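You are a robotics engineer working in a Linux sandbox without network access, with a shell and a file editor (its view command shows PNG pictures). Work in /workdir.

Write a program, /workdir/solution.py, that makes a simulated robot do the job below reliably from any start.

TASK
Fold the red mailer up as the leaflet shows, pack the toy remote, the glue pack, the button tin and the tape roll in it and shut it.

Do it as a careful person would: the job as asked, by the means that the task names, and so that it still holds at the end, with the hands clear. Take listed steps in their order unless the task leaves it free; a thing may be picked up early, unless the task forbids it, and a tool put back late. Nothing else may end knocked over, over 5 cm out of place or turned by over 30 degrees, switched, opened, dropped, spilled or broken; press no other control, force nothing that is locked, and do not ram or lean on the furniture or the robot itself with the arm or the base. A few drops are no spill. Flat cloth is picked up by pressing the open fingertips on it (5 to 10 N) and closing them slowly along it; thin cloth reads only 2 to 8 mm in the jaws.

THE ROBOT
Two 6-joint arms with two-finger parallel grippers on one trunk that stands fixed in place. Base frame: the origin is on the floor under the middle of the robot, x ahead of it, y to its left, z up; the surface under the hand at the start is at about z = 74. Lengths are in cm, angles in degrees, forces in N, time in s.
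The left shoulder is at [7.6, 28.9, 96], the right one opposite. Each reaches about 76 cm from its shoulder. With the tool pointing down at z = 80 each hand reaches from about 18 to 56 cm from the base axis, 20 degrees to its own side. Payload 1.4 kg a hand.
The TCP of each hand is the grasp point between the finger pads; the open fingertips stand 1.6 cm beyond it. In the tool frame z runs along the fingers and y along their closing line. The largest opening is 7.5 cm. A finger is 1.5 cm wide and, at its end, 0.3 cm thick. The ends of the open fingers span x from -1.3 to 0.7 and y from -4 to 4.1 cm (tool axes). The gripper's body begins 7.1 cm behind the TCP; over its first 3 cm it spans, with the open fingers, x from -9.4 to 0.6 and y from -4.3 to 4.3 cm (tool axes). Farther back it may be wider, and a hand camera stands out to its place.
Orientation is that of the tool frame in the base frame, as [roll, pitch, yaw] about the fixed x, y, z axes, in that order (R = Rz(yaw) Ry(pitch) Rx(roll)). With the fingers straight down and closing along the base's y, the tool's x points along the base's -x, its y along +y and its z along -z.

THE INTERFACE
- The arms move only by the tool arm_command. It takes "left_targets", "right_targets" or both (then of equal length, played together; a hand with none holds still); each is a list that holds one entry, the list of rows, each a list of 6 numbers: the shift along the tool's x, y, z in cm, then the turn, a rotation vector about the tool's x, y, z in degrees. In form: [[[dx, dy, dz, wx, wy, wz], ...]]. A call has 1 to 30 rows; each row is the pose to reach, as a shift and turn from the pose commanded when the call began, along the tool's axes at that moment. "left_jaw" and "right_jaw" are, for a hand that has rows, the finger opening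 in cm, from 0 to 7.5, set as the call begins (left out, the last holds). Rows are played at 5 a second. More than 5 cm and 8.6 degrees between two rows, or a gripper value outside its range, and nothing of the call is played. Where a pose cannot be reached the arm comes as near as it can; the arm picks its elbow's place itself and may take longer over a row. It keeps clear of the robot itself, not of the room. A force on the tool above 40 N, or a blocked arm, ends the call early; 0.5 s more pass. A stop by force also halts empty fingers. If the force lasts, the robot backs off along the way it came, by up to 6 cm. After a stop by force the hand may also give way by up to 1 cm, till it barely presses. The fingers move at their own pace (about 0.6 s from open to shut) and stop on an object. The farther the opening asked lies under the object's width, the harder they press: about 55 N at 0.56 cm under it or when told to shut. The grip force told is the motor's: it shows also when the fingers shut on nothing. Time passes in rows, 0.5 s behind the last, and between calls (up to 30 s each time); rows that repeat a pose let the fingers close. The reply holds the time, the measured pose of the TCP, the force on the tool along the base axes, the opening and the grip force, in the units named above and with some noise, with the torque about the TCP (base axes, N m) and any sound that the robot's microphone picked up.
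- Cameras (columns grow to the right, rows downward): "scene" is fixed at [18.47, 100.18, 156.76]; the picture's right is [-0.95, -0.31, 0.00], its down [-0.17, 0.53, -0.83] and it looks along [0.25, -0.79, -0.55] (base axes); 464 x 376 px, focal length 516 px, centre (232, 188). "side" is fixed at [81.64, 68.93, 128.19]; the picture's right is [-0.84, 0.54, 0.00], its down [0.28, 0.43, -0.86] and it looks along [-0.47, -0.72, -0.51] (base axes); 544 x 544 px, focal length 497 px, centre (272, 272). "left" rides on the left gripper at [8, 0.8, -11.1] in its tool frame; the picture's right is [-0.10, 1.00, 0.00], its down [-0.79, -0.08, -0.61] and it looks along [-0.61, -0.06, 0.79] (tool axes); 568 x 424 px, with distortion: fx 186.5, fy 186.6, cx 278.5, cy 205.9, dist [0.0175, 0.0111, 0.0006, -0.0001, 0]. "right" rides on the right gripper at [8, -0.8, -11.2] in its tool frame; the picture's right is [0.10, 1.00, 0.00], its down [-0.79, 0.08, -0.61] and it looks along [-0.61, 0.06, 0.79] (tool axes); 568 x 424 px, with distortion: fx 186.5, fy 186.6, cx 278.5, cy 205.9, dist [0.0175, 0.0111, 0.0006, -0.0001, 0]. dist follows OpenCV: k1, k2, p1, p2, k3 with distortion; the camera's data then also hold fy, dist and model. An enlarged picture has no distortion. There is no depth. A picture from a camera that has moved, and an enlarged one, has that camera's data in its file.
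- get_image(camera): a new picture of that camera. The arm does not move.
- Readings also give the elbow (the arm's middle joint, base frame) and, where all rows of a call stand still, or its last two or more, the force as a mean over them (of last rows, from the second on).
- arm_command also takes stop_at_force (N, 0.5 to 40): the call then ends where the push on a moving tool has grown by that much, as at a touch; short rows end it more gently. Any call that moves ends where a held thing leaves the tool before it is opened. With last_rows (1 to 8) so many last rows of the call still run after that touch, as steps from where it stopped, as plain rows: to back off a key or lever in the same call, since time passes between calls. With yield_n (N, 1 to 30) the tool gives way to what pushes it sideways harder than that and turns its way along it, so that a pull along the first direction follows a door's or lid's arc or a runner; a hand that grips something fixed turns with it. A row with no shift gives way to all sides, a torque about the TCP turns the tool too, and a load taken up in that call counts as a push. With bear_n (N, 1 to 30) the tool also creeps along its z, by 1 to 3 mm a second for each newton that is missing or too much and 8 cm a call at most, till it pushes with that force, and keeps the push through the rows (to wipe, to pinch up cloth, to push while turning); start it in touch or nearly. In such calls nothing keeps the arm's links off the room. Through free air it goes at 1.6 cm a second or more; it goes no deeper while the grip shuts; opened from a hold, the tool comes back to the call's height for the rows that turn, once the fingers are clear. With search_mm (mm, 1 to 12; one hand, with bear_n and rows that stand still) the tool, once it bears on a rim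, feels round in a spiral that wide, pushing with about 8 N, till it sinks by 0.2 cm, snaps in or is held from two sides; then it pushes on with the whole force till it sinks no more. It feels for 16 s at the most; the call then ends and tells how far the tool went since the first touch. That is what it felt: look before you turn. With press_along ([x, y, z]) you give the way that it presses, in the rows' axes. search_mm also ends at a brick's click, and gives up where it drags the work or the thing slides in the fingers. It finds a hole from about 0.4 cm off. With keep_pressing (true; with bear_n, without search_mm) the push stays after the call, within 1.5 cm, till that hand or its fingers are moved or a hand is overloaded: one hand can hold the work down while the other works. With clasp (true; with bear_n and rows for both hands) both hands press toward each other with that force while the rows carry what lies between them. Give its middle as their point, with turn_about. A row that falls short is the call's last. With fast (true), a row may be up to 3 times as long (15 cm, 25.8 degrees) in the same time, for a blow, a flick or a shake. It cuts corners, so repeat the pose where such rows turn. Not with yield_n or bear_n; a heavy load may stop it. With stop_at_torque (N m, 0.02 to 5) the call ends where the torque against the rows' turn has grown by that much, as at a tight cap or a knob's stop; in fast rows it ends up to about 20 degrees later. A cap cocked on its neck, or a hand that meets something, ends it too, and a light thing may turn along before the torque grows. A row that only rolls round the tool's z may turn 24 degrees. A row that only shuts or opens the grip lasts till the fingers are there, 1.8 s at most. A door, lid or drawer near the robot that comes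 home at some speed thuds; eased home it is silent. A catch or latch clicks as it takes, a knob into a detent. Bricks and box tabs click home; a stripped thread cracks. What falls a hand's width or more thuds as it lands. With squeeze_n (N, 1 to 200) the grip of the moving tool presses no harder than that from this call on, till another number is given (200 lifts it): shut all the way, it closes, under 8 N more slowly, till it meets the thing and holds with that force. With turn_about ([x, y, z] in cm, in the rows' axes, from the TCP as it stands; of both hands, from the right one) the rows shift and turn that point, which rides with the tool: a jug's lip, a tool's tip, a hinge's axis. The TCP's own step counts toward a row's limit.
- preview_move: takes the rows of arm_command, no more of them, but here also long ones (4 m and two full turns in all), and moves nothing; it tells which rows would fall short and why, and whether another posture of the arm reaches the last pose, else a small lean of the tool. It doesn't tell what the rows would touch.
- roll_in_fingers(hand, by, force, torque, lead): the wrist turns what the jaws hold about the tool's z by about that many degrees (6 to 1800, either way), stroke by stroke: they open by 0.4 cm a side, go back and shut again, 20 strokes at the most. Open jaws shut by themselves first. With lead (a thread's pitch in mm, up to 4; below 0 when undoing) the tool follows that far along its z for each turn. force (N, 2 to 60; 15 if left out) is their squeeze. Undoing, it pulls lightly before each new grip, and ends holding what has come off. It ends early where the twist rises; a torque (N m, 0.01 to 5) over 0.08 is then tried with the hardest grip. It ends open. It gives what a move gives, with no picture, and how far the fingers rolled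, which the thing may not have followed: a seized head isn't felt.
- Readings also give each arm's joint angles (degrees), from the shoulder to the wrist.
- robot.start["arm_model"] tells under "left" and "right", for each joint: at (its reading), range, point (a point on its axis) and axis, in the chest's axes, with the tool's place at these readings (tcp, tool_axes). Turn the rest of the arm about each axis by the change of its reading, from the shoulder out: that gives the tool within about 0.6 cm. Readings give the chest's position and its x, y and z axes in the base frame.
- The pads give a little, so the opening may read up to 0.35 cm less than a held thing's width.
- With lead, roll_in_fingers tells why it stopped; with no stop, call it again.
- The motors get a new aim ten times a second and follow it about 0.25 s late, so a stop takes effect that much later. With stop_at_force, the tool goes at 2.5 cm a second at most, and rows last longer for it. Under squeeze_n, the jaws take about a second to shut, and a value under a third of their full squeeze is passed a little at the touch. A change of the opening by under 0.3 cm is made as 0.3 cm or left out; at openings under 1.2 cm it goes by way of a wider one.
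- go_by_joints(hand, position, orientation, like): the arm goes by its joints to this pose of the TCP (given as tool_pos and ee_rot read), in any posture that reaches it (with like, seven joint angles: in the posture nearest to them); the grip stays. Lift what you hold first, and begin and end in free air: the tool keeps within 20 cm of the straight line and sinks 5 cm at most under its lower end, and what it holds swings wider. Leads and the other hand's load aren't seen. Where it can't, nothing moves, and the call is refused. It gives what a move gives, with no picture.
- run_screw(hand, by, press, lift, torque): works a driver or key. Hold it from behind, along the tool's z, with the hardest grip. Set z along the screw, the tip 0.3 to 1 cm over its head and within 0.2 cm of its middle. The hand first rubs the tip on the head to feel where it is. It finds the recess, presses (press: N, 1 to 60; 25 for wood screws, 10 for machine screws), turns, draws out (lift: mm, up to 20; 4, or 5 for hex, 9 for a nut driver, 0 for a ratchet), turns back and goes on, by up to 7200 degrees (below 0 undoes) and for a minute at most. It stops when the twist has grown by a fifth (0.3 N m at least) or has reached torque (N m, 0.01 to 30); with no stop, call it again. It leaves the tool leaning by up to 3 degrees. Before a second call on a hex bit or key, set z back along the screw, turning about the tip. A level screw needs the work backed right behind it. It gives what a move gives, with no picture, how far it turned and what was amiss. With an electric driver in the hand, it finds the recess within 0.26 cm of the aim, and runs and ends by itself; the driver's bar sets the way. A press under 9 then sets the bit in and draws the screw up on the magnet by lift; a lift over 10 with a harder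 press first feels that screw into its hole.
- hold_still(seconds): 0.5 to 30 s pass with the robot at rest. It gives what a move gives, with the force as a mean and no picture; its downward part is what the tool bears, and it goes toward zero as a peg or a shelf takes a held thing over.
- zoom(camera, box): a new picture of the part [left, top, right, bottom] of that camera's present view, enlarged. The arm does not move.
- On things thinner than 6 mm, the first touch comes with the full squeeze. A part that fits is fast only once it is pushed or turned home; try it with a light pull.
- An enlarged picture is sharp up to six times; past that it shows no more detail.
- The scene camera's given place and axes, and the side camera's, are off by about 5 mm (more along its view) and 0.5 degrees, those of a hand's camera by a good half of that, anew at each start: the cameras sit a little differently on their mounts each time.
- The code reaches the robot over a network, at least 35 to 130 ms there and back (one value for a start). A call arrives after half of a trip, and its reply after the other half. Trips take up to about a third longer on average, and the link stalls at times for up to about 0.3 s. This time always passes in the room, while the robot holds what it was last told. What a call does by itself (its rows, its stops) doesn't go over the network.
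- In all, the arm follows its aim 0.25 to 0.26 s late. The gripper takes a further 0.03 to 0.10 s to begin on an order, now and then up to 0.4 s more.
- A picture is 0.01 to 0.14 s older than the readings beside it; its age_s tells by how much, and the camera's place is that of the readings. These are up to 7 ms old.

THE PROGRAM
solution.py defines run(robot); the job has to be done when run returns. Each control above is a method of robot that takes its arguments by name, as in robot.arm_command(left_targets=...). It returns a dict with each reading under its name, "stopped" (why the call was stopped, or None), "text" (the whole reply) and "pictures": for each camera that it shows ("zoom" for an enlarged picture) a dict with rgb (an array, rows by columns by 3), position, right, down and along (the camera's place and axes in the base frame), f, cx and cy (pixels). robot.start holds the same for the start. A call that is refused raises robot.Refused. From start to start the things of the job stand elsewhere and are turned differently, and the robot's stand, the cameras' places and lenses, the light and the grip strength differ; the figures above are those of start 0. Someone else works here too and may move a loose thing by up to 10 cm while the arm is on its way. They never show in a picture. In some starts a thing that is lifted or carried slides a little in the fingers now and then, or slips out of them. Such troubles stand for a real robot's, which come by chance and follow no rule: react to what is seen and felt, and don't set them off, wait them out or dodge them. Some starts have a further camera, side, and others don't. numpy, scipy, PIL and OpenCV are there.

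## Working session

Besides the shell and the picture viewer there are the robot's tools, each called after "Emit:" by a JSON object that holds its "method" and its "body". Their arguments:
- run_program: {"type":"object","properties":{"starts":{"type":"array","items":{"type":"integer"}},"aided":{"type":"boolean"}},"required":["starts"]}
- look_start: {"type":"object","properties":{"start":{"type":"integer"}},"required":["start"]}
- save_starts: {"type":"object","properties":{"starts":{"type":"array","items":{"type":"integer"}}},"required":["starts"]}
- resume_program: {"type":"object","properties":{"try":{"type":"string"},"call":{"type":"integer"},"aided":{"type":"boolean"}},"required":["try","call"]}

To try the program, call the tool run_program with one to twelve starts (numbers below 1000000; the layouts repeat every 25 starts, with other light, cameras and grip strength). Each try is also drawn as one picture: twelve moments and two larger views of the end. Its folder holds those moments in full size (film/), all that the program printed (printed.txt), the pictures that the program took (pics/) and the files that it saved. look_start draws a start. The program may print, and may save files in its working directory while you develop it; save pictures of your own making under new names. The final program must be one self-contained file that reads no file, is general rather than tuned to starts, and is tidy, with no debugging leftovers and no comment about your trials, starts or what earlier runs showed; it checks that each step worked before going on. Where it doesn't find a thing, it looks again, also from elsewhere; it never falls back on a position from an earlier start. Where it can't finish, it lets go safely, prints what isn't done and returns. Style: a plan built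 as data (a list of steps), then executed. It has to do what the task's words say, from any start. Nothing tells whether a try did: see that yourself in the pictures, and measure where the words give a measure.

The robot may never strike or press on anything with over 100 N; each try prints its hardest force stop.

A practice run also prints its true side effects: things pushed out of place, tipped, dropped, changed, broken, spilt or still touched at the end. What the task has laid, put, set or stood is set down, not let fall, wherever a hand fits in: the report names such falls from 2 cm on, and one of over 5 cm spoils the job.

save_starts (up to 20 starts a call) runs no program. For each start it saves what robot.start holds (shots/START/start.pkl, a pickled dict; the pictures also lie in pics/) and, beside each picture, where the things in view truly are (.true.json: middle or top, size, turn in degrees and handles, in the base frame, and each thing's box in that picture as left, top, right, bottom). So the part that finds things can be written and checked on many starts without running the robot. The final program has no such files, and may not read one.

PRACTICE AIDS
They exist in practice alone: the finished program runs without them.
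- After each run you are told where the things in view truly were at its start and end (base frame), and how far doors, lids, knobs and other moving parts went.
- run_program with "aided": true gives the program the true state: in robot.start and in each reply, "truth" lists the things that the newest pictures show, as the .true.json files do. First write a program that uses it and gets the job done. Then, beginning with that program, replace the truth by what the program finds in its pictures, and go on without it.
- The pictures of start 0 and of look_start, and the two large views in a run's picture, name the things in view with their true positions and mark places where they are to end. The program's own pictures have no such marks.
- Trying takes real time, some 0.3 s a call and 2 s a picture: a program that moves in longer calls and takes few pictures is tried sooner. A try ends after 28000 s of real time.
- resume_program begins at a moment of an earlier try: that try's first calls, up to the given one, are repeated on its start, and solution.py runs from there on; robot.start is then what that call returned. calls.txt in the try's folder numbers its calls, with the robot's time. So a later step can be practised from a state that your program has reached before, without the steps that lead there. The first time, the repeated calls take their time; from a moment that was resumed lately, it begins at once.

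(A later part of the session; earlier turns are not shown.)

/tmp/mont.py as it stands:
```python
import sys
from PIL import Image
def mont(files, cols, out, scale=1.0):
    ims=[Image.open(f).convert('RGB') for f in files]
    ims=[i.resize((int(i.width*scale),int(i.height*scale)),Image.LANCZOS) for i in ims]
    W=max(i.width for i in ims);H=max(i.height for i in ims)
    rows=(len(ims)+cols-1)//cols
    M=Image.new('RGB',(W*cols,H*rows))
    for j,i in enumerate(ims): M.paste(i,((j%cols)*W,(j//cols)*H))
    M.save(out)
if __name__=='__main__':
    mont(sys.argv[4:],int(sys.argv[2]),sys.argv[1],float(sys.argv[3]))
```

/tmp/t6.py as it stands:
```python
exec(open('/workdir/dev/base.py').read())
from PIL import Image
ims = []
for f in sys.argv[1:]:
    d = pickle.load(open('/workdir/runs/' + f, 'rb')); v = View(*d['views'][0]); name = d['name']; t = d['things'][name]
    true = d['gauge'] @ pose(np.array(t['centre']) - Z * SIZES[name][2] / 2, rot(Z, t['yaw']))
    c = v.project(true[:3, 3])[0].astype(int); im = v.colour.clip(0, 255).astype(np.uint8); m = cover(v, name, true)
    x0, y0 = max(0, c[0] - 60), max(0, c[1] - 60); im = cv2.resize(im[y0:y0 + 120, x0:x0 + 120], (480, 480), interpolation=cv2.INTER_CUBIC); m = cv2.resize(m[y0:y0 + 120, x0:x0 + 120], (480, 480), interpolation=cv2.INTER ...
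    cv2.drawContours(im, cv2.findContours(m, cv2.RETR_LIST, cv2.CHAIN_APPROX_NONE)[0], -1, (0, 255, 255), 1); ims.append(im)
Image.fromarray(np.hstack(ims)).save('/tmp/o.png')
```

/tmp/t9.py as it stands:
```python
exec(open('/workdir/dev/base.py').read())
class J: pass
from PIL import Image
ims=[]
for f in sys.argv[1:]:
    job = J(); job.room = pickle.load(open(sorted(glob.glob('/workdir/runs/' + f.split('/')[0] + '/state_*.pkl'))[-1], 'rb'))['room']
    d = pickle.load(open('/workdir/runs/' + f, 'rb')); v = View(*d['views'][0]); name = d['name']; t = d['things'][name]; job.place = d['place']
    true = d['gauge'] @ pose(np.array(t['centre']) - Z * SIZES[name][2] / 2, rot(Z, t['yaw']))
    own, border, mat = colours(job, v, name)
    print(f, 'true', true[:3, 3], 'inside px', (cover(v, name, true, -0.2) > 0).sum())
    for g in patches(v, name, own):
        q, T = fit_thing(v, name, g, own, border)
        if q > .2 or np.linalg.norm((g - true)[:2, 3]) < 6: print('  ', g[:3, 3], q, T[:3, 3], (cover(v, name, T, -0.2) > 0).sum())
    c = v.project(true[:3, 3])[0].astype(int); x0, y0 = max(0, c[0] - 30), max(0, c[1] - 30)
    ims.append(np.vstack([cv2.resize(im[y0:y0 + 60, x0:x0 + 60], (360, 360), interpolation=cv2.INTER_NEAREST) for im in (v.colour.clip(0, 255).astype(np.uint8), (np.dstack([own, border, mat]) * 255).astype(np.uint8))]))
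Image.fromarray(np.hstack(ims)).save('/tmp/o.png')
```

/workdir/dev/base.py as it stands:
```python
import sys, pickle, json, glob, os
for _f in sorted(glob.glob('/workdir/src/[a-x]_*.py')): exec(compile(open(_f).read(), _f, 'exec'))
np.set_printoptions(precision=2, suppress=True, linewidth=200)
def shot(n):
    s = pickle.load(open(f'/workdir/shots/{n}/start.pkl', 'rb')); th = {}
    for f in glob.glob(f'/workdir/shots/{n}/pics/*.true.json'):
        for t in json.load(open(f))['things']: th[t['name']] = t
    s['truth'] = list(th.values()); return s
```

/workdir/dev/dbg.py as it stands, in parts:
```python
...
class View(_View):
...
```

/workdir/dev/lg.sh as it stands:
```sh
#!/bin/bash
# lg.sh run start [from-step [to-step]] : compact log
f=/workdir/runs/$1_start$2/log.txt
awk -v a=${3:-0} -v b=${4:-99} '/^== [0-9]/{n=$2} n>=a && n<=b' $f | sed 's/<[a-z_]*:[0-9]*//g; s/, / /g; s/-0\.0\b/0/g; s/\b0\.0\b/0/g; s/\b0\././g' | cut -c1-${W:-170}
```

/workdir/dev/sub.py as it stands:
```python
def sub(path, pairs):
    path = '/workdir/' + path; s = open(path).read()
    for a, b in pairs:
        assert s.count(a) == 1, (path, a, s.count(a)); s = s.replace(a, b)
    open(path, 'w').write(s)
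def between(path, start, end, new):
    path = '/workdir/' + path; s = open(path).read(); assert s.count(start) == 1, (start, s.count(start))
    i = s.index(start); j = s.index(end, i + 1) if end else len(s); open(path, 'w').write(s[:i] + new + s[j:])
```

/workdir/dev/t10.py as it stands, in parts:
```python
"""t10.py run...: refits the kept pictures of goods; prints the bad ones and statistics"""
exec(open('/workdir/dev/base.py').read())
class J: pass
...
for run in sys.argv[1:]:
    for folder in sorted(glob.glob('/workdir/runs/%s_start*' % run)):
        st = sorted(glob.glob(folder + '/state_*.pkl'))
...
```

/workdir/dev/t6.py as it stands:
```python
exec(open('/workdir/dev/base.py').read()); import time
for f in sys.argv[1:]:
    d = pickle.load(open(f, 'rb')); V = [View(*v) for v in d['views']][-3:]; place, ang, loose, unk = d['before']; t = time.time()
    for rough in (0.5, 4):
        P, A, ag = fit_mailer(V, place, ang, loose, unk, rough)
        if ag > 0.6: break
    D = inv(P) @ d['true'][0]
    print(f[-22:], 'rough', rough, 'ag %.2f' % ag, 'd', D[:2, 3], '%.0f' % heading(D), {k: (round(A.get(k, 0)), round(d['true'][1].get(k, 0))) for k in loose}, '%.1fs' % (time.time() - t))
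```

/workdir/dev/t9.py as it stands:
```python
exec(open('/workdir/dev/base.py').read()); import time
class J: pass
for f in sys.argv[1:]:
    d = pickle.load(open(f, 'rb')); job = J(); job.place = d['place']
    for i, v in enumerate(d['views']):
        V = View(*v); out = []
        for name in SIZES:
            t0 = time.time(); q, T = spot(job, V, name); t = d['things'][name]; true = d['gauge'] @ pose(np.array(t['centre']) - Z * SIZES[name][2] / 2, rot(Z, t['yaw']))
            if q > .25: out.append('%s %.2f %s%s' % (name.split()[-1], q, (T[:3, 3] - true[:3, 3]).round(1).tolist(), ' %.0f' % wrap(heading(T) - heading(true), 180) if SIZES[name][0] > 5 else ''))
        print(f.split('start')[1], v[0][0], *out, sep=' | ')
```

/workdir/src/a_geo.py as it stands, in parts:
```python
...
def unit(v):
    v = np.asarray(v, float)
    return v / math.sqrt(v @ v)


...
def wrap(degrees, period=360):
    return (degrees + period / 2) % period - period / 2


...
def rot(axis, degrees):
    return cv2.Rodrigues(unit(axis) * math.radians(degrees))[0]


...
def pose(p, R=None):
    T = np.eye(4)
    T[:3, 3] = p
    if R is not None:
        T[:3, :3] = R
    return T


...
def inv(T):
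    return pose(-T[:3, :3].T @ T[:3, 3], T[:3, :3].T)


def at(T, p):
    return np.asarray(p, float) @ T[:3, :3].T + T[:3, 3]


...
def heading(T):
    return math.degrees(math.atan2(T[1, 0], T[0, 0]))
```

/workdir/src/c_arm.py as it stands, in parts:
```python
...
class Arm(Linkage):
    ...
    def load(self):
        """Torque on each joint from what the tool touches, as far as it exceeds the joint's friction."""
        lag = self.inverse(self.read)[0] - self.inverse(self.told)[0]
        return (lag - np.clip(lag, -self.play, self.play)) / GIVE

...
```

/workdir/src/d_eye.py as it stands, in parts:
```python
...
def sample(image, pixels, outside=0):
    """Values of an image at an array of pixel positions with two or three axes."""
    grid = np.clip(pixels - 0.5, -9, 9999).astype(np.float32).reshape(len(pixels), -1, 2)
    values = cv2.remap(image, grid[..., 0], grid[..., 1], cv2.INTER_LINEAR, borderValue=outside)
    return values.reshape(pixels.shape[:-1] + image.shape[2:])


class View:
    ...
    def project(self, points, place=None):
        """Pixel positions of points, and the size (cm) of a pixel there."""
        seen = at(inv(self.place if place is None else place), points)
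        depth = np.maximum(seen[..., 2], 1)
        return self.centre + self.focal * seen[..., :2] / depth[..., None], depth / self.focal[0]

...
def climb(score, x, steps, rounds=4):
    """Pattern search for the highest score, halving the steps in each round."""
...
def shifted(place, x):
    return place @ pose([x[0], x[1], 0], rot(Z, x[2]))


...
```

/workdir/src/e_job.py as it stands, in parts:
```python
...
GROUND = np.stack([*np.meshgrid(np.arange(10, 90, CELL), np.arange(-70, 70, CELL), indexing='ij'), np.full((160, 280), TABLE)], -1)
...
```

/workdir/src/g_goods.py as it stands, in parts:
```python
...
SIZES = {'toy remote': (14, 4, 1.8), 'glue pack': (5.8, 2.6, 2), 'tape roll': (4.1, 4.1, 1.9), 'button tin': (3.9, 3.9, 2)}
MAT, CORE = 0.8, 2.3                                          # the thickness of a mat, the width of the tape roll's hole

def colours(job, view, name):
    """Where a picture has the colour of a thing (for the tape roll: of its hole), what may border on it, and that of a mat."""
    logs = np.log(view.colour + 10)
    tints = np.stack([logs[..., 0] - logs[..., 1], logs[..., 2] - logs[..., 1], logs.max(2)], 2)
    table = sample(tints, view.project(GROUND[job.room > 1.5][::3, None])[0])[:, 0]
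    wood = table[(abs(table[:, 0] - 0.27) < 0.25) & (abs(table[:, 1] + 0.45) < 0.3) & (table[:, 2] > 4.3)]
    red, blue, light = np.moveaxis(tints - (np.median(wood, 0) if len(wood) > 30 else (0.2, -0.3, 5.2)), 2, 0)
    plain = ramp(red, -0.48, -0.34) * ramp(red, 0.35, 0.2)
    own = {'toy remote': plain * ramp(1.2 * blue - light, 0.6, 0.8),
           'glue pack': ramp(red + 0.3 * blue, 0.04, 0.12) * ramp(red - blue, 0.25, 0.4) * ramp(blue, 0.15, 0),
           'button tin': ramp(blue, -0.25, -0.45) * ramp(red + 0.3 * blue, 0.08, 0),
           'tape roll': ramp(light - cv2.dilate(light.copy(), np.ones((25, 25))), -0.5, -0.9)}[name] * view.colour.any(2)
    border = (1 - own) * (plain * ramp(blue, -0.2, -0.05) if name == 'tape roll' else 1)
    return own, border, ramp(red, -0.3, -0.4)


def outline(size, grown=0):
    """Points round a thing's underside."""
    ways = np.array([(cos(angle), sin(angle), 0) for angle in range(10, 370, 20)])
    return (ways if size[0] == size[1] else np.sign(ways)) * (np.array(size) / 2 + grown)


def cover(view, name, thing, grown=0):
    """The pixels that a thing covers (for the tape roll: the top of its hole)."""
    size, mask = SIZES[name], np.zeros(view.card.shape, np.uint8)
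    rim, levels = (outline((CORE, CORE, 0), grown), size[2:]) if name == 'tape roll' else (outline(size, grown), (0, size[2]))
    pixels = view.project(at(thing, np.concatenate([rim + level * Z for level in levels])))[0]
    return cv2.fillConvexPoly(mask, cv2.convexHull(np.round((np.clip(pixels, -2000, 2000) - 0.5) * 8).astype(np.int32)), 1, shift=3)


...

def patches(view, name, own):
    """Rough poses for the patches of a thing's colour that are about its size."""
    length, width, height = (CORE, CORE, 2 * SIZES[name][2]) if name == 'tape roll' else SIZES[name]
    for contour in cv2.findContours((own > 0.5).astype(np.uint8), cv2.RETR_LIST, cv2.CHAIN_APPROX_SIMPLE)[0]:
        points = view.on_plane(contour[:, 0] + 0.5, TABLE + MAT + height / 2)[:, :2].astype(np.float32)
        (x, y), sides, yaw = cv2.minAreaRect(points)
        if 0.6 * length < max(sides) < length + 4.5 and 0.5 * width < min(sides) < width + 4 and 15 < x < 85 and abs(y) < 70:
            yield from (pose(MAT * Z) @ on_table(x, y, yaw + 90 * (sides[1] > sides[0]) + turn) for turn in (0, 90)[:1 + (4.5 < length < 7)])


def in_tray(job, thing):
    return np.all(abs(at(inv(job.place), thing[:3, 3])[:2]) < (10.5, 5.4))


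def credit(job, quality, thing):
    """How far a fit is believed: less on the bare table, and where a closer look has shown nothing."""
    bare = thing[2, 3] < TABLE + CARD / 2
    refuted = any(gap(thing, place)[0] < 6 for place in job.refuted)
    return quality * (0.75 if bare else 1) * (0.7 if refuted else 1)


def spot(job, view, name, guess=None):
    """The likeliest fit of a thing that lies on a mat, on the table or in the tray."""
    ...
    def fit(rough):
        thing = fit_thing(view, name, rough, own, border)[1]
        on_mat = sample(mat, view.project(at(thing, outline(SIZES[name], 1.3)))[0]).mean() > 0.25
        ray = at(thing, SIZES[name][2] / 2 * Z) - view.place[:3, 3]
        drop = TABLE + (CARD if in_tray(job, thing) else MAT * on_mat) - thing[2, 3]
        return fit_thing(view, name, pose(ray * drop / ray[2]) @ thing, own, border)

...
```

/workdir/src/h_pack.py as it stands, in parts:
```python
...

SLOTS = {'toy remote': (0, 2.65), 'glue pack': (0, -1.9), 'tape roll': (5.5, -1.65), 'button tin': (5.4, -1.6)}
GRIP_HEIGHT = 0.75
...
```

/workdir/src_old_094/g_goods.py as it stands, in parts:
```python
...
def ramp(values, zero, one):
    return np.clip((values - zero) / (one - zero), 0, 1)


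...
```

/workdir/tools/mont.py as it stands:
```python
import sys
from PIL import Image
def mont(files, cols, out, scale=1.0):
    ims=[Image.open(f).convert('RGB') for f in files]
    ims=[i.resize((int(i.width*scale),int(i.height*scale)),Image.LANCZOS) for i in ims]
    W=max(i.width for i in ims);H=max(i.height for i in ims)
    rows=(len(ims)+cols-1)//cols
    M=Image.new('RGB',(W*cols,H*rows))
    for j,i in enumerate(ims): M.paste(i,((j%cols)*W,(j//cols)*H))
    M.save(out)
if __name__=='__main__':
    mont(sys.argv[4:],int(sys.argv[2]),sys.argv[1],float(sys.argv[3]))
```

```bash
cd /workdir; W=150 dev/lg.sh 103 29 18 21 | grep -v "let_go\|lookouts\|view_of_tray" | sed 's/RT=[0-9]* RI=[0-9]* //; s/LT=[0-9]* LI=[0-9]* //' | tail -95
```

```text
   moved glue pack [37.2 -.3 82.3] -> [38.8 -.1 75.7] 91.0 0
  [430 carry:1] d(.2 -.1 -0) |r e[-.1 -.1 0] w5.67
  [432 carry:1] d(.2 -.1 -0) |r e[-.2 .1 0] w5.67
  [434 carry:1] d(.2 -.1 -0) |r e[-.1 .1 .1] w5.67 F[.2 .5 -2.8]
  [436 put_in:29] d(.2 -.1 -0) |r e[0 0 -.2] w6.47
  [437 put_in:30]  |r e[.2 -.1 -.3] w6.47
  spot 440 pack:8 r q .99 [37.7 .7 74.3] err [0 .2 0] 2
  lies_well glue pack True [-.3 -2.4  .3]
  [441 pick_up:11]  |r e[0 0 .1] w7.07
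  [442 pick_up:18]  |r e[-.1 .1 0] w7.07
  [444 pick_up:19] d(.2 -.1 -0) |r e[-.1 0 -.1] w7.07
  [446 pick_up:20] d(.2 -.1 -0) |r e[0 0 -.2] w7.07
  [448 pick_up:21] d(.2 -.1 -0) |r e[.1 0 -.1] w5.71
   moved glue pack [39.0 .1 75.3] -> [37.8 -.3 82.5] 89.0 0
  [449 carry:1]  |r e[-.1 0 -.1] w5.71
   moved glue pack [37.8 -.3 82.5] -> [39.6 0 75.9] 90.0 0
  [451 carry:1] d(.2 -.1 -0) |r e[-.2 0 -.1] w5.71
  [453 carry:1] d(.2 -.1 -0) |r e[-.1 0 -.1] w5.71
  [455 carry:1] d(.2 -.1 -0) |r e[.1 -.2 -.2] w5.71 F[.2 .5 -2.5]
  [457 put_in:29] d(.2 -.1 -0) |r e[0 -.1 -.3] w6.51
  [458 put_in:30]  |r e[.1 -.1 -.2] w6.51
  spot 461 pack:8 r q 1.00 [38.0 .6 74.3] err [-.1 .3 0] 3
== 20 pack the button tin call 462 t 588
  <465 locate pack:2 t=588> (40.0 .3 -88) ag .91 d(0 -.1 0) | err
  spot 468 look_for:3 r q .69 [71.7 -38.6 74.8] err [1.1 -.1 0]
  [469 pack:5]  |l e[0 -.1 0] w0.00
  [471 pick_up:13] d(0 -.1 0) |r e[.2 -.2 -.2] w7.49
  spot 472 pick_up:14 r q .88 [70.8 -38.5 74.8] err [.1 0 0]
  [474 pick_up:18] d(0 -.1 0) |r e[0 0 0] w6.89
  [476 pick_up:19] d(0 -.1 0) |r e[0 0 0] w6.89
  [478 pick_up:20] d(0 -.1 0) |r e[0 0 -.1] w6.89
  [480 pick_up:21] d(0 -.1 0) |r e[.1 0 0] w3.92
   moved button tin [70.8 -40.1 75.8] -> [35.6 -26.6 79.8] 92.0 28
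  [482 carry:1] d(0 -.1 0) |r e[.1 -.1 -.2] w3.92
   moved button tin [35.6 -26.5 79.8] -> [37.9 -6.3 83.2] 92.0 28
  [483 carry:1]  |r e[-.1 .1 0] w3.92
   moved button tin [37.9 -6.3 83.2] -> [39.8 -5.8 76.5] 92.0 28
  [485 carry:1] d(0 -.1 0) |r e[0 -.2 -.1] w3.92
  [487 carry:1] d(0 -.1 0) |r e[0 .1 0] w3.92
  [489 carry:1] d(0 0 0) |r e[.1 -.1 0] w3.92 F[-.1 .3 -2.8]
  [491 put_in:29] d(-.1 0 0) |r e[.3 -.2 -.2] w4.62
  [492 put_in:30]  |r e[.2 -.3 -.4] w4.62
  spot 495 pack:8 r q .76 [38.5 -4.7 74.3] err [.3 .7 0]
  lies_well button tin True [ 4.9 -1.7  .3]
  [496 pick_up:11]  |r e[0 0 .1] w5.21
  [497 pick_up:18]  |r e[-.2 .1 0] w5.21
  [499 pick_up:19] d(-.1 0 0) |r e[0 0 1.4] w5.18
  [501 pick_up:20] d(-.1 0 0) |r e[0 0 1.4] w5.18
  [503 pick_up:21] d(-.1 0 0) |r e[-.7 .7 1.4] w3.85
   moved button tin [40.0 -4.6 75.3] -> [37.4 -6.5 81.8] 88.0 8
  [504 carry:1]  |r e[.1 .1 .4] w3.85
   moved button tin [37.4 -6.5 81.8] -> [38.8 -6.4 75.5] 89.0 8
  [506 carry:1] d(-.3 .3 1) |r e[.5 -.7 .7] w3.85
  [508 carry:1] d(-.7 .8 2) |r e[.2 -.1 .6] w3.85
  [510 carry:1] d(-.7 .8 2) |r e[.3 -.1 .9] w3.85 F[-.8 1.7 -8.0]
  [512 put_in:29] d(-.7 .6 1) |r e[.1 -.1 -.4] w4.55
  [513 put_in:30]  |r e[0 0 -.1] w4.55
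  spot 516 pack:8 r q .69 [38.3 -4.7 74.3] err [.3 .8 0]
== 21 pack the tape roll call 517 t 666
  <520 locate pack:2 t=666> (40.7 .9 -87) ag .91 d(-.1 -.1 0) | err
  spot 523 look_for:3 l q .81 [63.7 45.8 74.8] err [-.1 0 0]
  [524 pack:5]  |r e[0 0 0] w0.00
  [526 pick_up:13] d(-.1 -.1 0) |l e[-.1 -.1 -.1] w7.49
  spot 527 pick_up:14 l q 1.00 [64.1 45.9 74.8] err [.3 .1 0]
  [529 pick_up:18] d(-.1 -.1 0) |l e[.1 -.2 -.1] w7.10
  [531 pick_up:19] d(-.1 -.1 0) |l e[0 -.1 0] w7.10
  [533 pick_up:20] d(-.1 -.1 0) |l e[0 0 0] w7.10
  [535 pick_up:21] d(-.1 -.1 0) |l e[-.1 0 0] w4.13
   moved tape roll [66.3 44.8 75.8] -> [35.4 26.0 79.8] -51.0 14
  [537 carry:1] d(-.1 -.1 0) |l e[.1 -.2 0] w4.09
   moved tape roll [35.4 26.0 79.8] -> [38.4 6.3 82.9] -54.0 13
  [538 carry:1]  |l e[-.1 .1 -.2] w4.03
   moved tape roll [38.4 6.3 82.9] -> [40.2 5.8 76.4] -55.0 14
  [540 carry:1] d(-.1 0 0) |l e[-.1 -.2 .1] w4.03
  [542 carry:1] d(-.1 0 0) |l e[-.1 0 .1] w4.03
  [544 carry:1] d(-.1 0 0) |l e[-.1 -.1 0] w4.03 F[.4 .4 -3.2]
  [546 put_in:29] d(.3 0 0) |l e[.1 .2 0] w4.83
  [547 put_in:30]  |l e[0 .1 -.1] w4.83
  spot 550 pack:8 l q .86 [38.6 6.0 74.3] err [.1 -.3 0]
  lies_well tape roll True [-5.1 -1.8  .3]
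  [551 pick_up:11]  |l e[0 0 -.1] w5.42
  [552 pick_up:18]  |l e[0 .1 -.1] w5.42
  [554 pick_up:19] d(.3 0 0) |l e[.2 .1 1.4] w5.42
  [556 pick_up:20] d(.3 0 0) |l e[.1 .2 1.4] w5.42
   moved tape roll [40.1 5.7 75.2] -> [39.9 3.8 75.3] -61.0 0
  [558 pick_up:21] d(.4 .1 0) |l e[.2 .2 0] w1.54
   moved tape roll [39.9 3.8 75.3] -> [38.0 4.8 82.5] -48.0 7
  [559 carry:1]  |l e[0 0 -.1] w1.44
   moved tape roll [38.0 4.8 82.5] -> [40.0 4.4 75.8] -48.0 8
  [561 carry:1] d(.4 .1 0) |l e[0 -.2 -.1] w1.44
  [563 carry:1] d(.4 .1 0) |l e[-.1 .1 0] w1.44
  [565 carry:1] d(.4 .1 0) |l e[-.1 0 0] w1.44 F[.2 .2 -3.0]
  [567 put_in:29] d(.4 .1 0) |l e[-.8 -.1 .2] w4.83
  [568 put_in:30]  |l e[-.1 0 0] w4.83
  spot 571 pack:8 l q .89 [37.8 3.9 74.3] err [0 -.3 0]
```

```bash
cd /workdir; cat > /tmp/t4.py <<'E'
exec(open('/workdir/dev/base.py').read())
for run in sorted(sum((glob.glob('/workdir/runs/%s_start*' % r) for r in sys.argv[1:]), [])):
    out = []
    for step, name in ((19, 'toy remote'), (20, 'glue pack'), (21, 'button tin'), (22, 'tape roll')):
        fs, es = (sorted(glob.glob('%s/state_%02d_*.pkl' % (run, k))) for k in (step, 22))
        if not fs or not es: continue
        o = name.split()[0][:4]
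        for f in (fs[0], es[0])[:1 + (step < 22)]:
            d = pickle.load(open(f, 'rb')); t = d['things'][name]; u, v, z = at(inv(d['trueM']), t['centre'])
            o += ' %4.1f %4.1f' % (u, v) + (' %3.0f' % wrap(t['yaw'] - heading(d['trueM']), 180) if step < 21 else '') + ' >'
        out.append(o[:-2])
    print(run.split('/')[-1].replace('_start', ':').ljust(6), ' | '.join(out))
E
python3 /tmp/t4.py 101; grep -h "lies_well" runs/103_start7/log.txt; for s in 19 28 49; do grep -B7 "FAILED" runs/103_start$s/log.txt | sed 's/<[a-z_]*:[0-9]*//g; s/, / /g; s/RT=[0-9]* RI=[0-9]* //' | cut -c1-130; done
```

```text
101:10 toy -0.5  1.9  -1 > -0.5  2.4   1 | glue  0.4 -1.9   1 >  0.4 -1.8   0 | butt  6.1 -1.6 >  6.0 -1.6 | tape -5.8 -2.0
101:12 toy  0.2  2.4   0 >  0.1  2.8   1 | glue  0.2 -2.1   1 >  0.6 -2.0   1 | butt  6.0 -1.5 >  5.9 -1.5 | tape -5.8 -1.5
101:17 toy  0.2  2.7   0 >  0.2  2.6  -1 | glue  0.2 -1.6   1 >  0.2 -1.6   1 | butt  6.1 -1.7 >  6.0 -1.8 | tape -5.9 -1.9
101:19 
101:20 toy -0.1  2.0   0 > -0.0  2.4  -1 | glue  0.1 -2.7   1 >  0.6 -2.5   0 | butt  5.8 -2.1 >  5.9 -2.0 | tape -5.8 -1.7
101:21 toy  0.1  2.2   0 > -0.0  2.2   0 | glue  0.2 -1.9   1 >  0.4 -1.7   1 | butt  6.1 -1.9 >  6.0 -2.0 | tape -5.9 -2.1
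101:22 toy  0.1  2.3  -1 >  0.1  2.3  -1 | glue  0.2 -2.9   0 >  0.6 -2.6   0 | butt  5.9 -1.8 >  5.9 -1.9 | tape -5.6 -1.8
101:23 toy -0.1  2.5   0 > -0.1  2.7   0 | glue  0.2 -3.3   3 >  0.4 -3.0   0 | butt  5.9 -1.5 >  5.9 -1.5 | tape -5.7 -1.6
101:24 toy -0.8  2.0  -1 > -0.8  2.1   0 | glue  0.2 -3.2  10 >  0.5 -3.1   8 | butt  5.5 -1.9 >  5.5 -1.9 | tape -5.8 -2.2
101:4  toy  0.3  3.1   0 >  0.3  3.1   0 | glue -0.1 -2.3   1 >  0.7 -2.1   1 | butt  6.2 -2.5 >  6.2 -2.4 | tape -5.8 -1.5
101:7  
101:8  toy -0.1  2.2  -1 > -0.2  2.2  -1 | glue -0.0 -2.1   1 >  0.5 -1.7   1 | butt  5.8 -1.9 >  5.7 -1.9 | tape -5.9 -2.0
  lies_well toy remote True [-0.   2.9  0.3]
  lies_well glue pack True [-0.2 -2.2  0.3]
  lies_well button tin True [ 4.7 -1.8  0.3]
  lies_well tape roll True [-5.5 -1.7  0.3]
  [425 pick_up:11]  |l e[0.1 0.1 -0.0] w5.25
  [426 pick_up:18]  |l e[0.2 -0.1 -0.0] w5.25
  [428 pick_up:19] LT=88 LI=92 d(-0.1 -0.2 1) |l e[-0.0 -0.2 0.3] w5.25
  [430 pick_up:20] LT=88 LI=92 d(0.0 -0.2 1) |l e[0.0 -0.1 0.3] w5.25
   moved toy remote [41.7 0.7 75.2] -> [43.5 0.7 75.2] 90.0 0
  [432 pick_up:21] LT=88 LI=92 d(-0.1 0.8 -0) |l e[0.3 0.6 0.7] w1.75
  [433 carry:1]  |l e[0.3 0.1 0.1] w0.00
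FAILED 433 Failed('the toy remote slipped out of the fingers') 
  [478 pick_up:11]  |r e[0.0 0.1 -0.1] w3.92
  [479 pick_up:18]  |r e[0.1 -0.1 0.1] w3.92
  !! call 480 pick_up:19 the right forearm leant on something up to 6 N
  [481 pick_up:19] d(0.1 -0.1 -0) up0.1/2 |r e[-2.1 2.7 2.4] w3.92
  !! call 482 pick_up:20 the right forearm leant on something up to 7 N
  !! call 482 pick_up:20 stopped in row 2 (right hand): the arm was blocked (forearm on something outside); the commanded pose is 
  [483 pick_up:20] d(0.1 -0.1 -0) up0.1/2 |r e[0.0 0.0 0.0] w3.92
FAILED 483 Failed('an arm was stopped') 
--
  lies_well button tin True [ 4.9 -1.7  0.3]
  [544 pick_up:11]  |r e[-0.0 -0.0 -0.1] w5.17
  [545 pick_up:18]  |r e[-0.2 -0.1 0.0] w5.17
  [547 pick_up:19] d(0.1 -0.1 -1) |r e[-0.1 -0.1 1.6] w5.17
  [549 pick_up:20] d(0.1 -0.1 -1) |r e[-0.1 -0.1 1.6] w5.17
  [551 pick_up:21] lid=-2 d(0.1 -0.0 -1) |r e[-0.4 1.0 1.6] w1.54
  [552 carry:1]  |r e[0.2 0.1 0.1] w0.00
FAILED 552 Failed('the button tin slipped out of the fingers') 
  lies_well toy remote True [0.5 2.8 0.3]
  [418 pick_up:11]  |l e[0.1 -0.0 0.0] w5.31
  [419 pick_up:18]  |l e[0.0 -0.1 -0.0] w5.31
  [421 pick_up:19] d(-0.3 0.6 -2) |l e[-0.4 0.1 0.3] w5.31
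  [423 pick_up:20] d(-0.3 0.6 -2) |l e[-0.1 0.1 0.4] w5.31
  [425 pick_up:21] d(-0.2 1.5 -1) |l e[0.3 0.6 0.7] w1.50
  [426 carry:1]  |l e[0.0 -0.0 0.0] w0.00
FAILED 426 Failed('the toy remote slipped out of the fingers') 
--
  [538 pick_up:11]  |r e[-0.0 0.1 0.0] w5.21
  [539 pick_up:18]  |r e[-0.2 -0.1 0.0] w5.21
  [541 pick_up:19] d(-0.2 -0.2 0) |r e[-0.1 -0.0 1.4] w5.19
  [543 pick_up:20] d(-0.2 -0.2 0) |r e[-0.1 0.0 1.4] w5.19
   moved button tin [39.0 -6.9 75.3] -> [40.2 -5.7 75.3] -44.0 0
  [545 pick_up:21] d(-0.2 -0.1 0) |r e[-0.3 0.6 1.5] w1.60
  [546 carry:1]  |r e[0.2 -0.2 -0.2] w0.00
FAILED 546 Failed('the button tin slipped out of the fingers') 
```

```bash
cd /workdir; grep -H -A1 "spot.*pack:8" runs/103_start{7,28,36,49}/log.txt | grep -B1 "lies_well button" | grep spot | head -4 | awk '{print $1,$3,$5}' | sed 's/runs.//; s/log.txt: /g/; s/ //' | sed 's/$/.pkl/' > /tmp/l.txt; cat /tmp/l.txt; python3 /tmp/t6.py $(cat /tmp/l.txt); cp /tmp/o.png /tmp/o1.png; python3 /tmp/t6.py 101_start23/g402r.pkl 101_start24/g583r.pkl 101_start24/g586r.pkl 103_start29/g472r.pkl; python3 tools/mont.py /tmp/o2.png 1 1 /tmp/o1.png /tmp/o.png
```

```text
103_start7/g445r.pkl
103_start28/g543r.pkl
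103_start28/g586r.pkl
103_start36/g509r.pkl
```

View /tmp/o2.png

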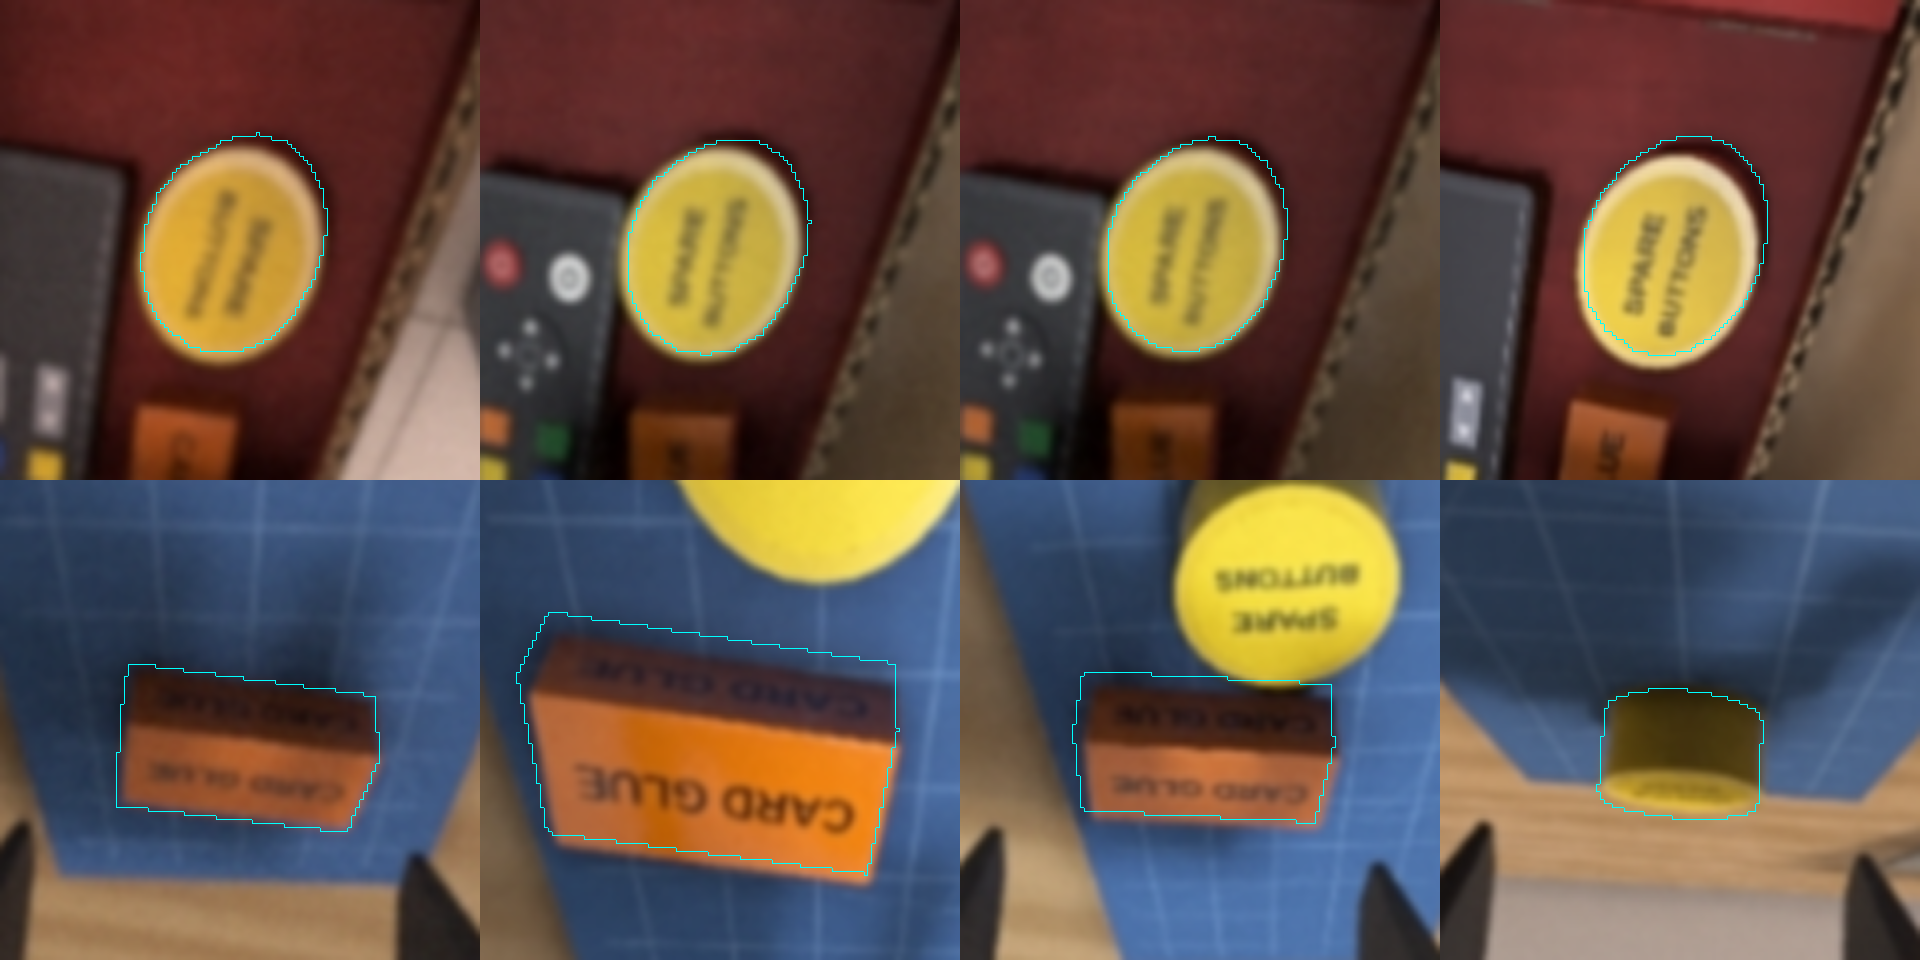

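```bash
cd /workdir; cat > dev/t12.py <<'E'
"""t12.py run...: bias and spread of the goods' fits"""
exec(open('/workdir/dev/base.py').read())
from multiprocessing import Pool
class J: pass
def one(folder):
    out = []; st = sorted(glob.glob(folder + '/state_*.pkl'))
    if not st: return out
    job = J(); job.refuted = []; job.room = pickle.load(open(st[-1], 'rb'))['room']
    if job.room is None: return out
    for f in sorted(glob.glob(folder + '/g*.pkl')):
        d = pickle.load(open(f, 'rb')); job.place = d['place']; name = d['name']
        if not d['views'] or name not in d['things']: continue
        view = View(*d['views'][0]); t = d['things'][name]; q, T = spot(job, view, name, *d['guesses'])
        true = d['gauge'] @ pose(np.array(t['centre']) - Z * SIZES[name][2] / 2, rot(Z, t['yaw']))
        away = unit((true[:3, 3] - view.place[:3, 3]) * (1, 1, 0)); e = (T - true)[:3, 3]
        if in_tray(job, true): e = job.place[:3, :3].T @ e * (1 if view.camera == 'right' else -1, 1, 1)
        else: e = np.array([e @ away, e @ np.cross(Z, away), e[2]])
        out.append((f.split('runs/')[1], name, 'tray' if in_tray(job, true) else 'close' if len(d['guesses']) else 'far', q, credit(job, q, T), e, wrap(heading(T) - heading(true), 180)))
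    return out
R = sum(Pool(2).map(one, sorted(sum((glob.glob('/workdir/runs/%s_start*' % r) for r in sys.argv[1:]), []))), [])
for name in SIZES:
    for kind in ('far', 'close', 'tray'):
        r = [x for x in R if x[1] == name and x[2] == kind]; good = [x for x in r if np.linalg.norm(x[5][:2]) < 3.5 and x[3] > .3]; bad = [round(x[4], 2) for x in r if np.linalg.norm(x[5][:2]) >= 3.5 and x[4] > .4]
        E = np.array([x[5][:2] for x in good]); print(name.ljust(10), kind.ljust(5), len(good), 'q', np.percentile([x[3] for x in good], [0, 10, 50]), 'bias', E.mean(0), 'sd', E.std(0), 'max', abs(E).max(0), 'yaw %.0f' % max(abs(x[6]) for x in good) if SIZES[name][0] > 5 else '', 'false', np.array(sorted(bad)[-4:]))
E
python3 dev/t12.py 100 101 103
python3 - <<'E'
exec(open('/workdir/dev/sub.py').read())
between('src/g_goods.py', "def colours(", "def outline(", '''def colours(job, view, name):
    """Where a picture has the colour of a thing (for the tape roll: of its hole), what may border on it, and that of a mat."""
    logs = np.log(view.colour + 10)
    tints = np.stack([logs[..., 0] - logs[..., 1], logs[..., 2] - logs[..., 1], logs.max(2)], 2)
    table = sample(tints, view.project(GROUND[job.room > 1.5][::3, None])[0])[:, 0]
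    wood = table[(abs(table[:, 0] - 0.27) < 0.25) & (abs(table[:, 1] + 0.45) < 0.3) & (table[:, 2] > 4.3)]
    red, blue, light = np.moveaxis(tints - (np.median(wood, 0) if len(wood) > 30 else (0.2, -0.3, 5.2)), 2, 0)
    plain = ramp(red, -0.48, -0.34) * ramp(red, 0.35, 0.2)
    own = {'toy remote': plain * ramp(1.2 * blue - light, 0.6, 0.8),
           'glue pack': ramp(red + 0.3 * blue, 0.04, 0.12) * ramp(red - blue, 0.25, 0.4) * ramp(blue, 0.15, 0),
           'button tin': ramp(blue, -0.25, -0.45) * ramp(red + 0.3 * blue, 0.08, 0),
           'tape roll': ramp(light - cv2.dilate(light.copy(), np.ones((25, 25))), -0.5, -0.9)}[name] * view.colour.any(2)
    border = (1 - own) * (plain * ramp(blue, -0.2, -0.05) if name == 'tape roll' else 1)
    glare = 0.45 * (name == 'button tin') * plain * ramp(light, -0.2, 0)
    return np.maximum(own, glare), border, ramp(red, -0.3, -0.4)


''')
between('src/g_goods.py', "def cover(", "def patches(", '''def cover(view, name, thing, grown=0, sides=True):
    """The pixels that a thing covers, or its top alone (for the tape roll: the top of its hole)."""
    size, mask = SIZES[name], np.zeros(view.card.shape, np.uint8)
    rim = outline((CORE, CORE, 0) if name == 'tape roll' else size, grown)
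    levels = (0, size[2]) if sides and name != 'tape roll' else size[2:]
    pixels = view.project(at(thing, np.concatenate([rim + level * Z for level in levels])))[0]
    return cv2.fillConvexPoly(mask, cv2.convexHull(np.round((np.clip(pixels, -2000, 2000) - 0.5) * 8).astype(np.int32)), 1, shift=3)


def fit_thing(view, name, guess, own, border, mat):
    """Shifts a thing in its own plane to fit the picture; returns how well it then does (0 to 1), and its pose.

    Its top must have its colour; its sides, which may lie in the shade, must only not have that of a mat."""
    area, of_all, of_top = cover(view, name, guess).sum() + 1, np.float32(own - mat * (1 - own)), np.float32(own - 1)

    def score(x):
        evidence = of_all * cover(view, name, shifted(guess, x)) + of_top * cover(view, name, shifted(guess, x), sides=False)
        return cv2.sumElems(evidence)[0] / area - 0.01 * np.hypot(*x[:2])

    thing = shifted(guess, climb(score, np.zeros(3), [0.6, 0.6, 8 * (SIZES[name][0] != SIZES[name][1])])[0])
    inside = cover(view, name, thing, -0.2, sides=False) > 0
    around = cover(view, name, thing, 0.7) > cover(view, name, thing, 0.25)
    whole = inside.sum() > 15 and around.any() and not (inside[[0, -1]].any() or inside[:, [0, -1]].any())
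    return whole and own[inside].mean() * border[around].mean(), thing


''')
sub('src/g_goods.py', [("rough, own, border)[1]", "rough, own, border, mat)[1]"), ("@ thing, own, border)", "@ thing, own, border, mat)")])
E
echo; time python3 dev/t12.py 100 101 103
```

```text
toy remote far   28 q [0.77 0.79 0.82] bias [0.12 0.02] sd [0.16 0.2 ] max [0.42 0.55] yaw 3 false [0.49]
toy remote close 31 q [0.75 0.8  0.86] bias [ 0.1  -0.03] sd [0.39 0.27] max [1.8 1.1] yaw 1 false []
toy remote tray  34 q [0.71 0.77 0.84] bias [-0.45  0.26] sd [0.37 0.12] max [1.55 0.61] yaw 3 false []
glue pack  far   37 q [0.5  0.64 0.71] bias [0.7  0.14] sd [0.36 0.33] max [1.63 1.12] yaw 82 false []
glue pack  close 34 q [0.55 0.66 0.83] bias [0.36 0.08] sd [0.28 0.14] max [1.15 0.45] yaw 12 false []
glue pack  tray  32 q [0.53 0.85 0.97] bias [-0.26  0.1 ] sd [0.15 0.24] max [0.46 1.3 ] yaw 22 false []
tape roll  far   27 q [0.6  0.68 0.86] bias [ 0.1  -0.02] sd [0.19 0.15] max [0.42 0.39]  false [0.51 0.52 0.53 0.55]
tape roll  close 23 q [0.69 0.98 1.  ] bias [ 0.07 -0.12] sd [0.16 0.1 ] max [0.31 0.31]  false [0.45 0.47 0.47 0.49]
tape roll  tray  28 q [0.79 0.82 0.87] bias [-0.26  0.07] sd [0.08 0.06] max [0.4  0.25]  false []
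button tin far   26 q [0.67 0.71 0.88] bias [0.52 0.  ] sd [0.34 0.11] max [1.39 0.25]  false []
button tin close 26 q [0.88 0.9  0.96] bias [0.23 0.1 ] sd [0.11 0.1 ] max [0.45 0.3 ]  false []
button tin tray  49 q [0.42 0.51 0.78] bias [-0.88  0.52] sd [0.68 0.42] max [3.09 1.61]  false []

toy remote far   28 q [0.7  0.76 0.78] bias [-0.03  0.02] sd [0.21 0.25] max [0.58 0.62] yaw 3 false []
toy remote close 31 q [0.72 0.8  0.84] bias [ 0.09 -0.03] sd [0.4  0.24] max [1.86 0.87] yaw 1 false []
toy remote tray  34 q [0.79 0.8  0.82] bias [-0.24  0.12] sd [0.16 0.11] max [0.8  0.46] yaw 1 false []
glue pack  far   37 q [0.57 0.82 0.94] bias [-0.28  0.12] sd [0.19 0.22] max [0.76 0.58] yaw 10 false []
glue pack  close 31 q [0.57 0.69 0.91] bias [-0.07  0.06] sd [0.13 0.13] max [0.31 0.35] yaw 3 false []
glue pack  tray  32 q [0.63 0.86 0.97] bias [-0.11  0.07] sd [0.54 0.18] max [1.97 0.93] yaw 31 false []
tape roll  far   28 q [0.35 0.67 0.85] bias [-0.02  0.  ] sd [0.67 0.21] max [3.38 0.76]  false [0.51 0.52 0.53 0.55]
tape roll  close 23 q [0.69 0.98 1.  ] bias [ 0.07 -0.12] sd [0.16 0.11] max [0.31 0.31]  false [0.45 0.47 0.47 0.49]
tape roll  tray  28 q [0.79 0.82 0.87] bias [-0.26  0.07] sd [0.08 0.06] max [0.4  0.25]  false []
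button tin far   26 q [0.76 0.91 0.99] bias [-0.02  0.01] sd [0.14 0.09] max [0.41 0.25]  false []
button tin close 26 q [0.82 0.93 1.  ] bias [-0.09  0.09] sd [0.1  0.11] max [0.26 0.32]  false []
button tin tray  49 q [0.62 0.78 0.9 ] bias [-0.27  0.26] sd [0.44 0.3 ] max [1.31 1.14]  false []
real	0m35.648s
user	1m3.185s
sys	0m3.233s
```

```bash
cd /workdir; cat >> dev/t12.py <<'E'
for x in R:
    if x[2] != 'far' and .75 < np.linalg.norm(x[5][:2]) < 3.5: print(x[0], x[1], x[2], 'q %.2f' % x[3], x[5][:2], '%.0f' % x[6])
E
python3 dev/t12.py 100 101 103 | tail -n +13
```

```text
100_start4/g500l.pkl button tin tray q 0.90 [0.87 0.46] 37
100_start4/g500r.pkl button tin tray q 0.80 [-0.42  0.84] 3
100_start7/g470l.pkl button tin tray q 0.63 [0.82 0.95] 45
100_start7/g482r.pkl button tin tray q 0.68 [-1.31  0.95] -77
100_start7/g500l.pkl button tin tray q 0.62 [1.06 1.14] 45
100_start7/g500r.pkl button tin tray q 0.83 [-0.57  0.74] -79
100_start7/g512r.pkl button tin tray q 0.73 [-1.17  0.58] -81
100_start7/g533r.pkl button tin tray q 0.84 [-0.47  0.62] -80
100_start7/g545r.pkl button tin tray q 0.68 [-1.3   0.91] -81
101_start19/g432l.pkl toy remote close q 0.72 [-1.86  0.87] -1
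103_start19/g466r.pkl glue pack close q 0.05 [-0.    0.76] 23
103_start19/g565r.pkl button tin tray q 0.82 [-0.74  0.19] 1
103_start28/g505l.pkl glue pack tray q 0.85 [1.92 0.01] 9
103_start28/g505r.pkl glue pack tray q 0.63 [1.97 0.93] -31
103_start49/g444r.pkl toy remote tray q 0.83 [-0.8  -0.01] 1
103_start49/g564l.pkl button tin tray q 0.86 [0.78 0.72] -9
```

```bash
cd /workdir; cat >> dev/t12.py <<'E'
for x in R:
    if x[2] != 'far' and x[3] < .7 and x[1] == 'glue pack': print('LOW', x[0], x[1], x[2], 'q %.2f' % x[3], x[5][:2], '%.0f' % x[6])
E
python3 dev/t12.py 100 101 103 | grep LOW | tee /tmp/l.txt; python3 /tmp/t9.py 2>/dev/null; sed -i 's/fit_thing(v, name, g, own, border)/fit_thing(v, name, g, own, border, mat)/; s/c\[0\] - 30), max(0, c\[1\] - 30)/c[0] - 45), max(0, c[1] - 45)/; s/y0 + 60, x0:x0 + 60/y0 + 90, x0:x0 + 90/' /tmp/t9.py; python3 /tmp/t9.py $(grep close /tmp/l.txt | sort -k7 | head -5 | awk '{print $2}')
```

```text
LOW 101_start10/g390r.pkl glue pack close q 0.61 [-0.1   0.15] 0
LOW 101_start17/g432r.pkl glue pack close q 0.57 [-0.16 -0.14] -0
LOW 101_start21/g483r.pkl glue pack close q 0.66 [0.14 0.04] -3
LOW 101_start22/g464r.pkl glue pack close q 0.21 [-0.46  0.43] -53
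LOW 101_start22/g467r.pkl glue pack close q 0.25 [-0.59  0.03] -1
LOW 101_start8/g422r.pkl glue pack close q 0.69 [-0.04  0.12] -1
LOW 103_start19/g466r.pkl glue pack close q 0.05 [-0.    0.76] 23
LOW 103_start28/g505r.pkl glue pack tray q 0.63 [1.97 0.93] -31
103_start19/g466r.pkl true [ 68.34 -42.83  74.8 ] inside px 1294
   [ 66.43 -41.36  74.8 ] 0.05372835 [ 68.62 -42.13  74.8 ] 1159
   [ 66.43 -41.36  74.8 ] 0.045906667 [ 68.26 -42.79  74.8 ] 1240
101_start22/g464r.pkl true [ 70.13 -33.24  74.8 ] inside px 1600
   [ 68.94 -32.78  74.8 ] 0.04919158 [ 69.71 -32.56  74.8 ] 1741
   [ 68.94 -32.78  74.8 ] 0.20830473 [ 70.01 -32.62  74.8 ] 1623
101_start22/g467r.pkl true [ 70.13 -33.24  74.8 ] inside px 1616
   [ 69.36 -32.69  74.8 ] 0.16803412 [ 69.85 -33.05  74.8 ] 1666
   [ 69.36 -32.69  74.8 ] 0.18593134 [ 70.41 -33.28  74.8 ] 1527
101_start17/g432r.pkl true [ 44.44 -30.16  74.8 ] inside px 1804
   [40.79  1.78 74.8 ] 0.33128324 [41.33 -0.81 74.8 ] 311
   [40.79  1.78 74.8 ] 0.34190944 [41.65 -1.08 74.8 ] 312
   [ 44.53 -29.97  74.8 ] 0.5514355 [ 44.5  -30.27  74.8 ] 1817
   [ 44.53 -29.97  74.8 ] 0.5514355 [ 44.5  -30.27  74.8 ] 1817
101_start10/g390r.pkl true [ 49.25 -28.18  74.8 ] inside px 1773
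   [44.05 -8.38 74.8 ] 0.35581902 [43.76 -7.21 74.8 ] 434
   [44.05 -8.38 74.8 ] 0.3362047 [43.61 -7.23 74.8 ] 404
   [ 49.03 -27.89  74.8 ] 0.6089366 [ 49.1  -28.28  74.8 ] 1776
   [ 49.03 -27.89  74.8 ] 0.6089366 [ 49.1  -28.28  74.8 ] 1776
```

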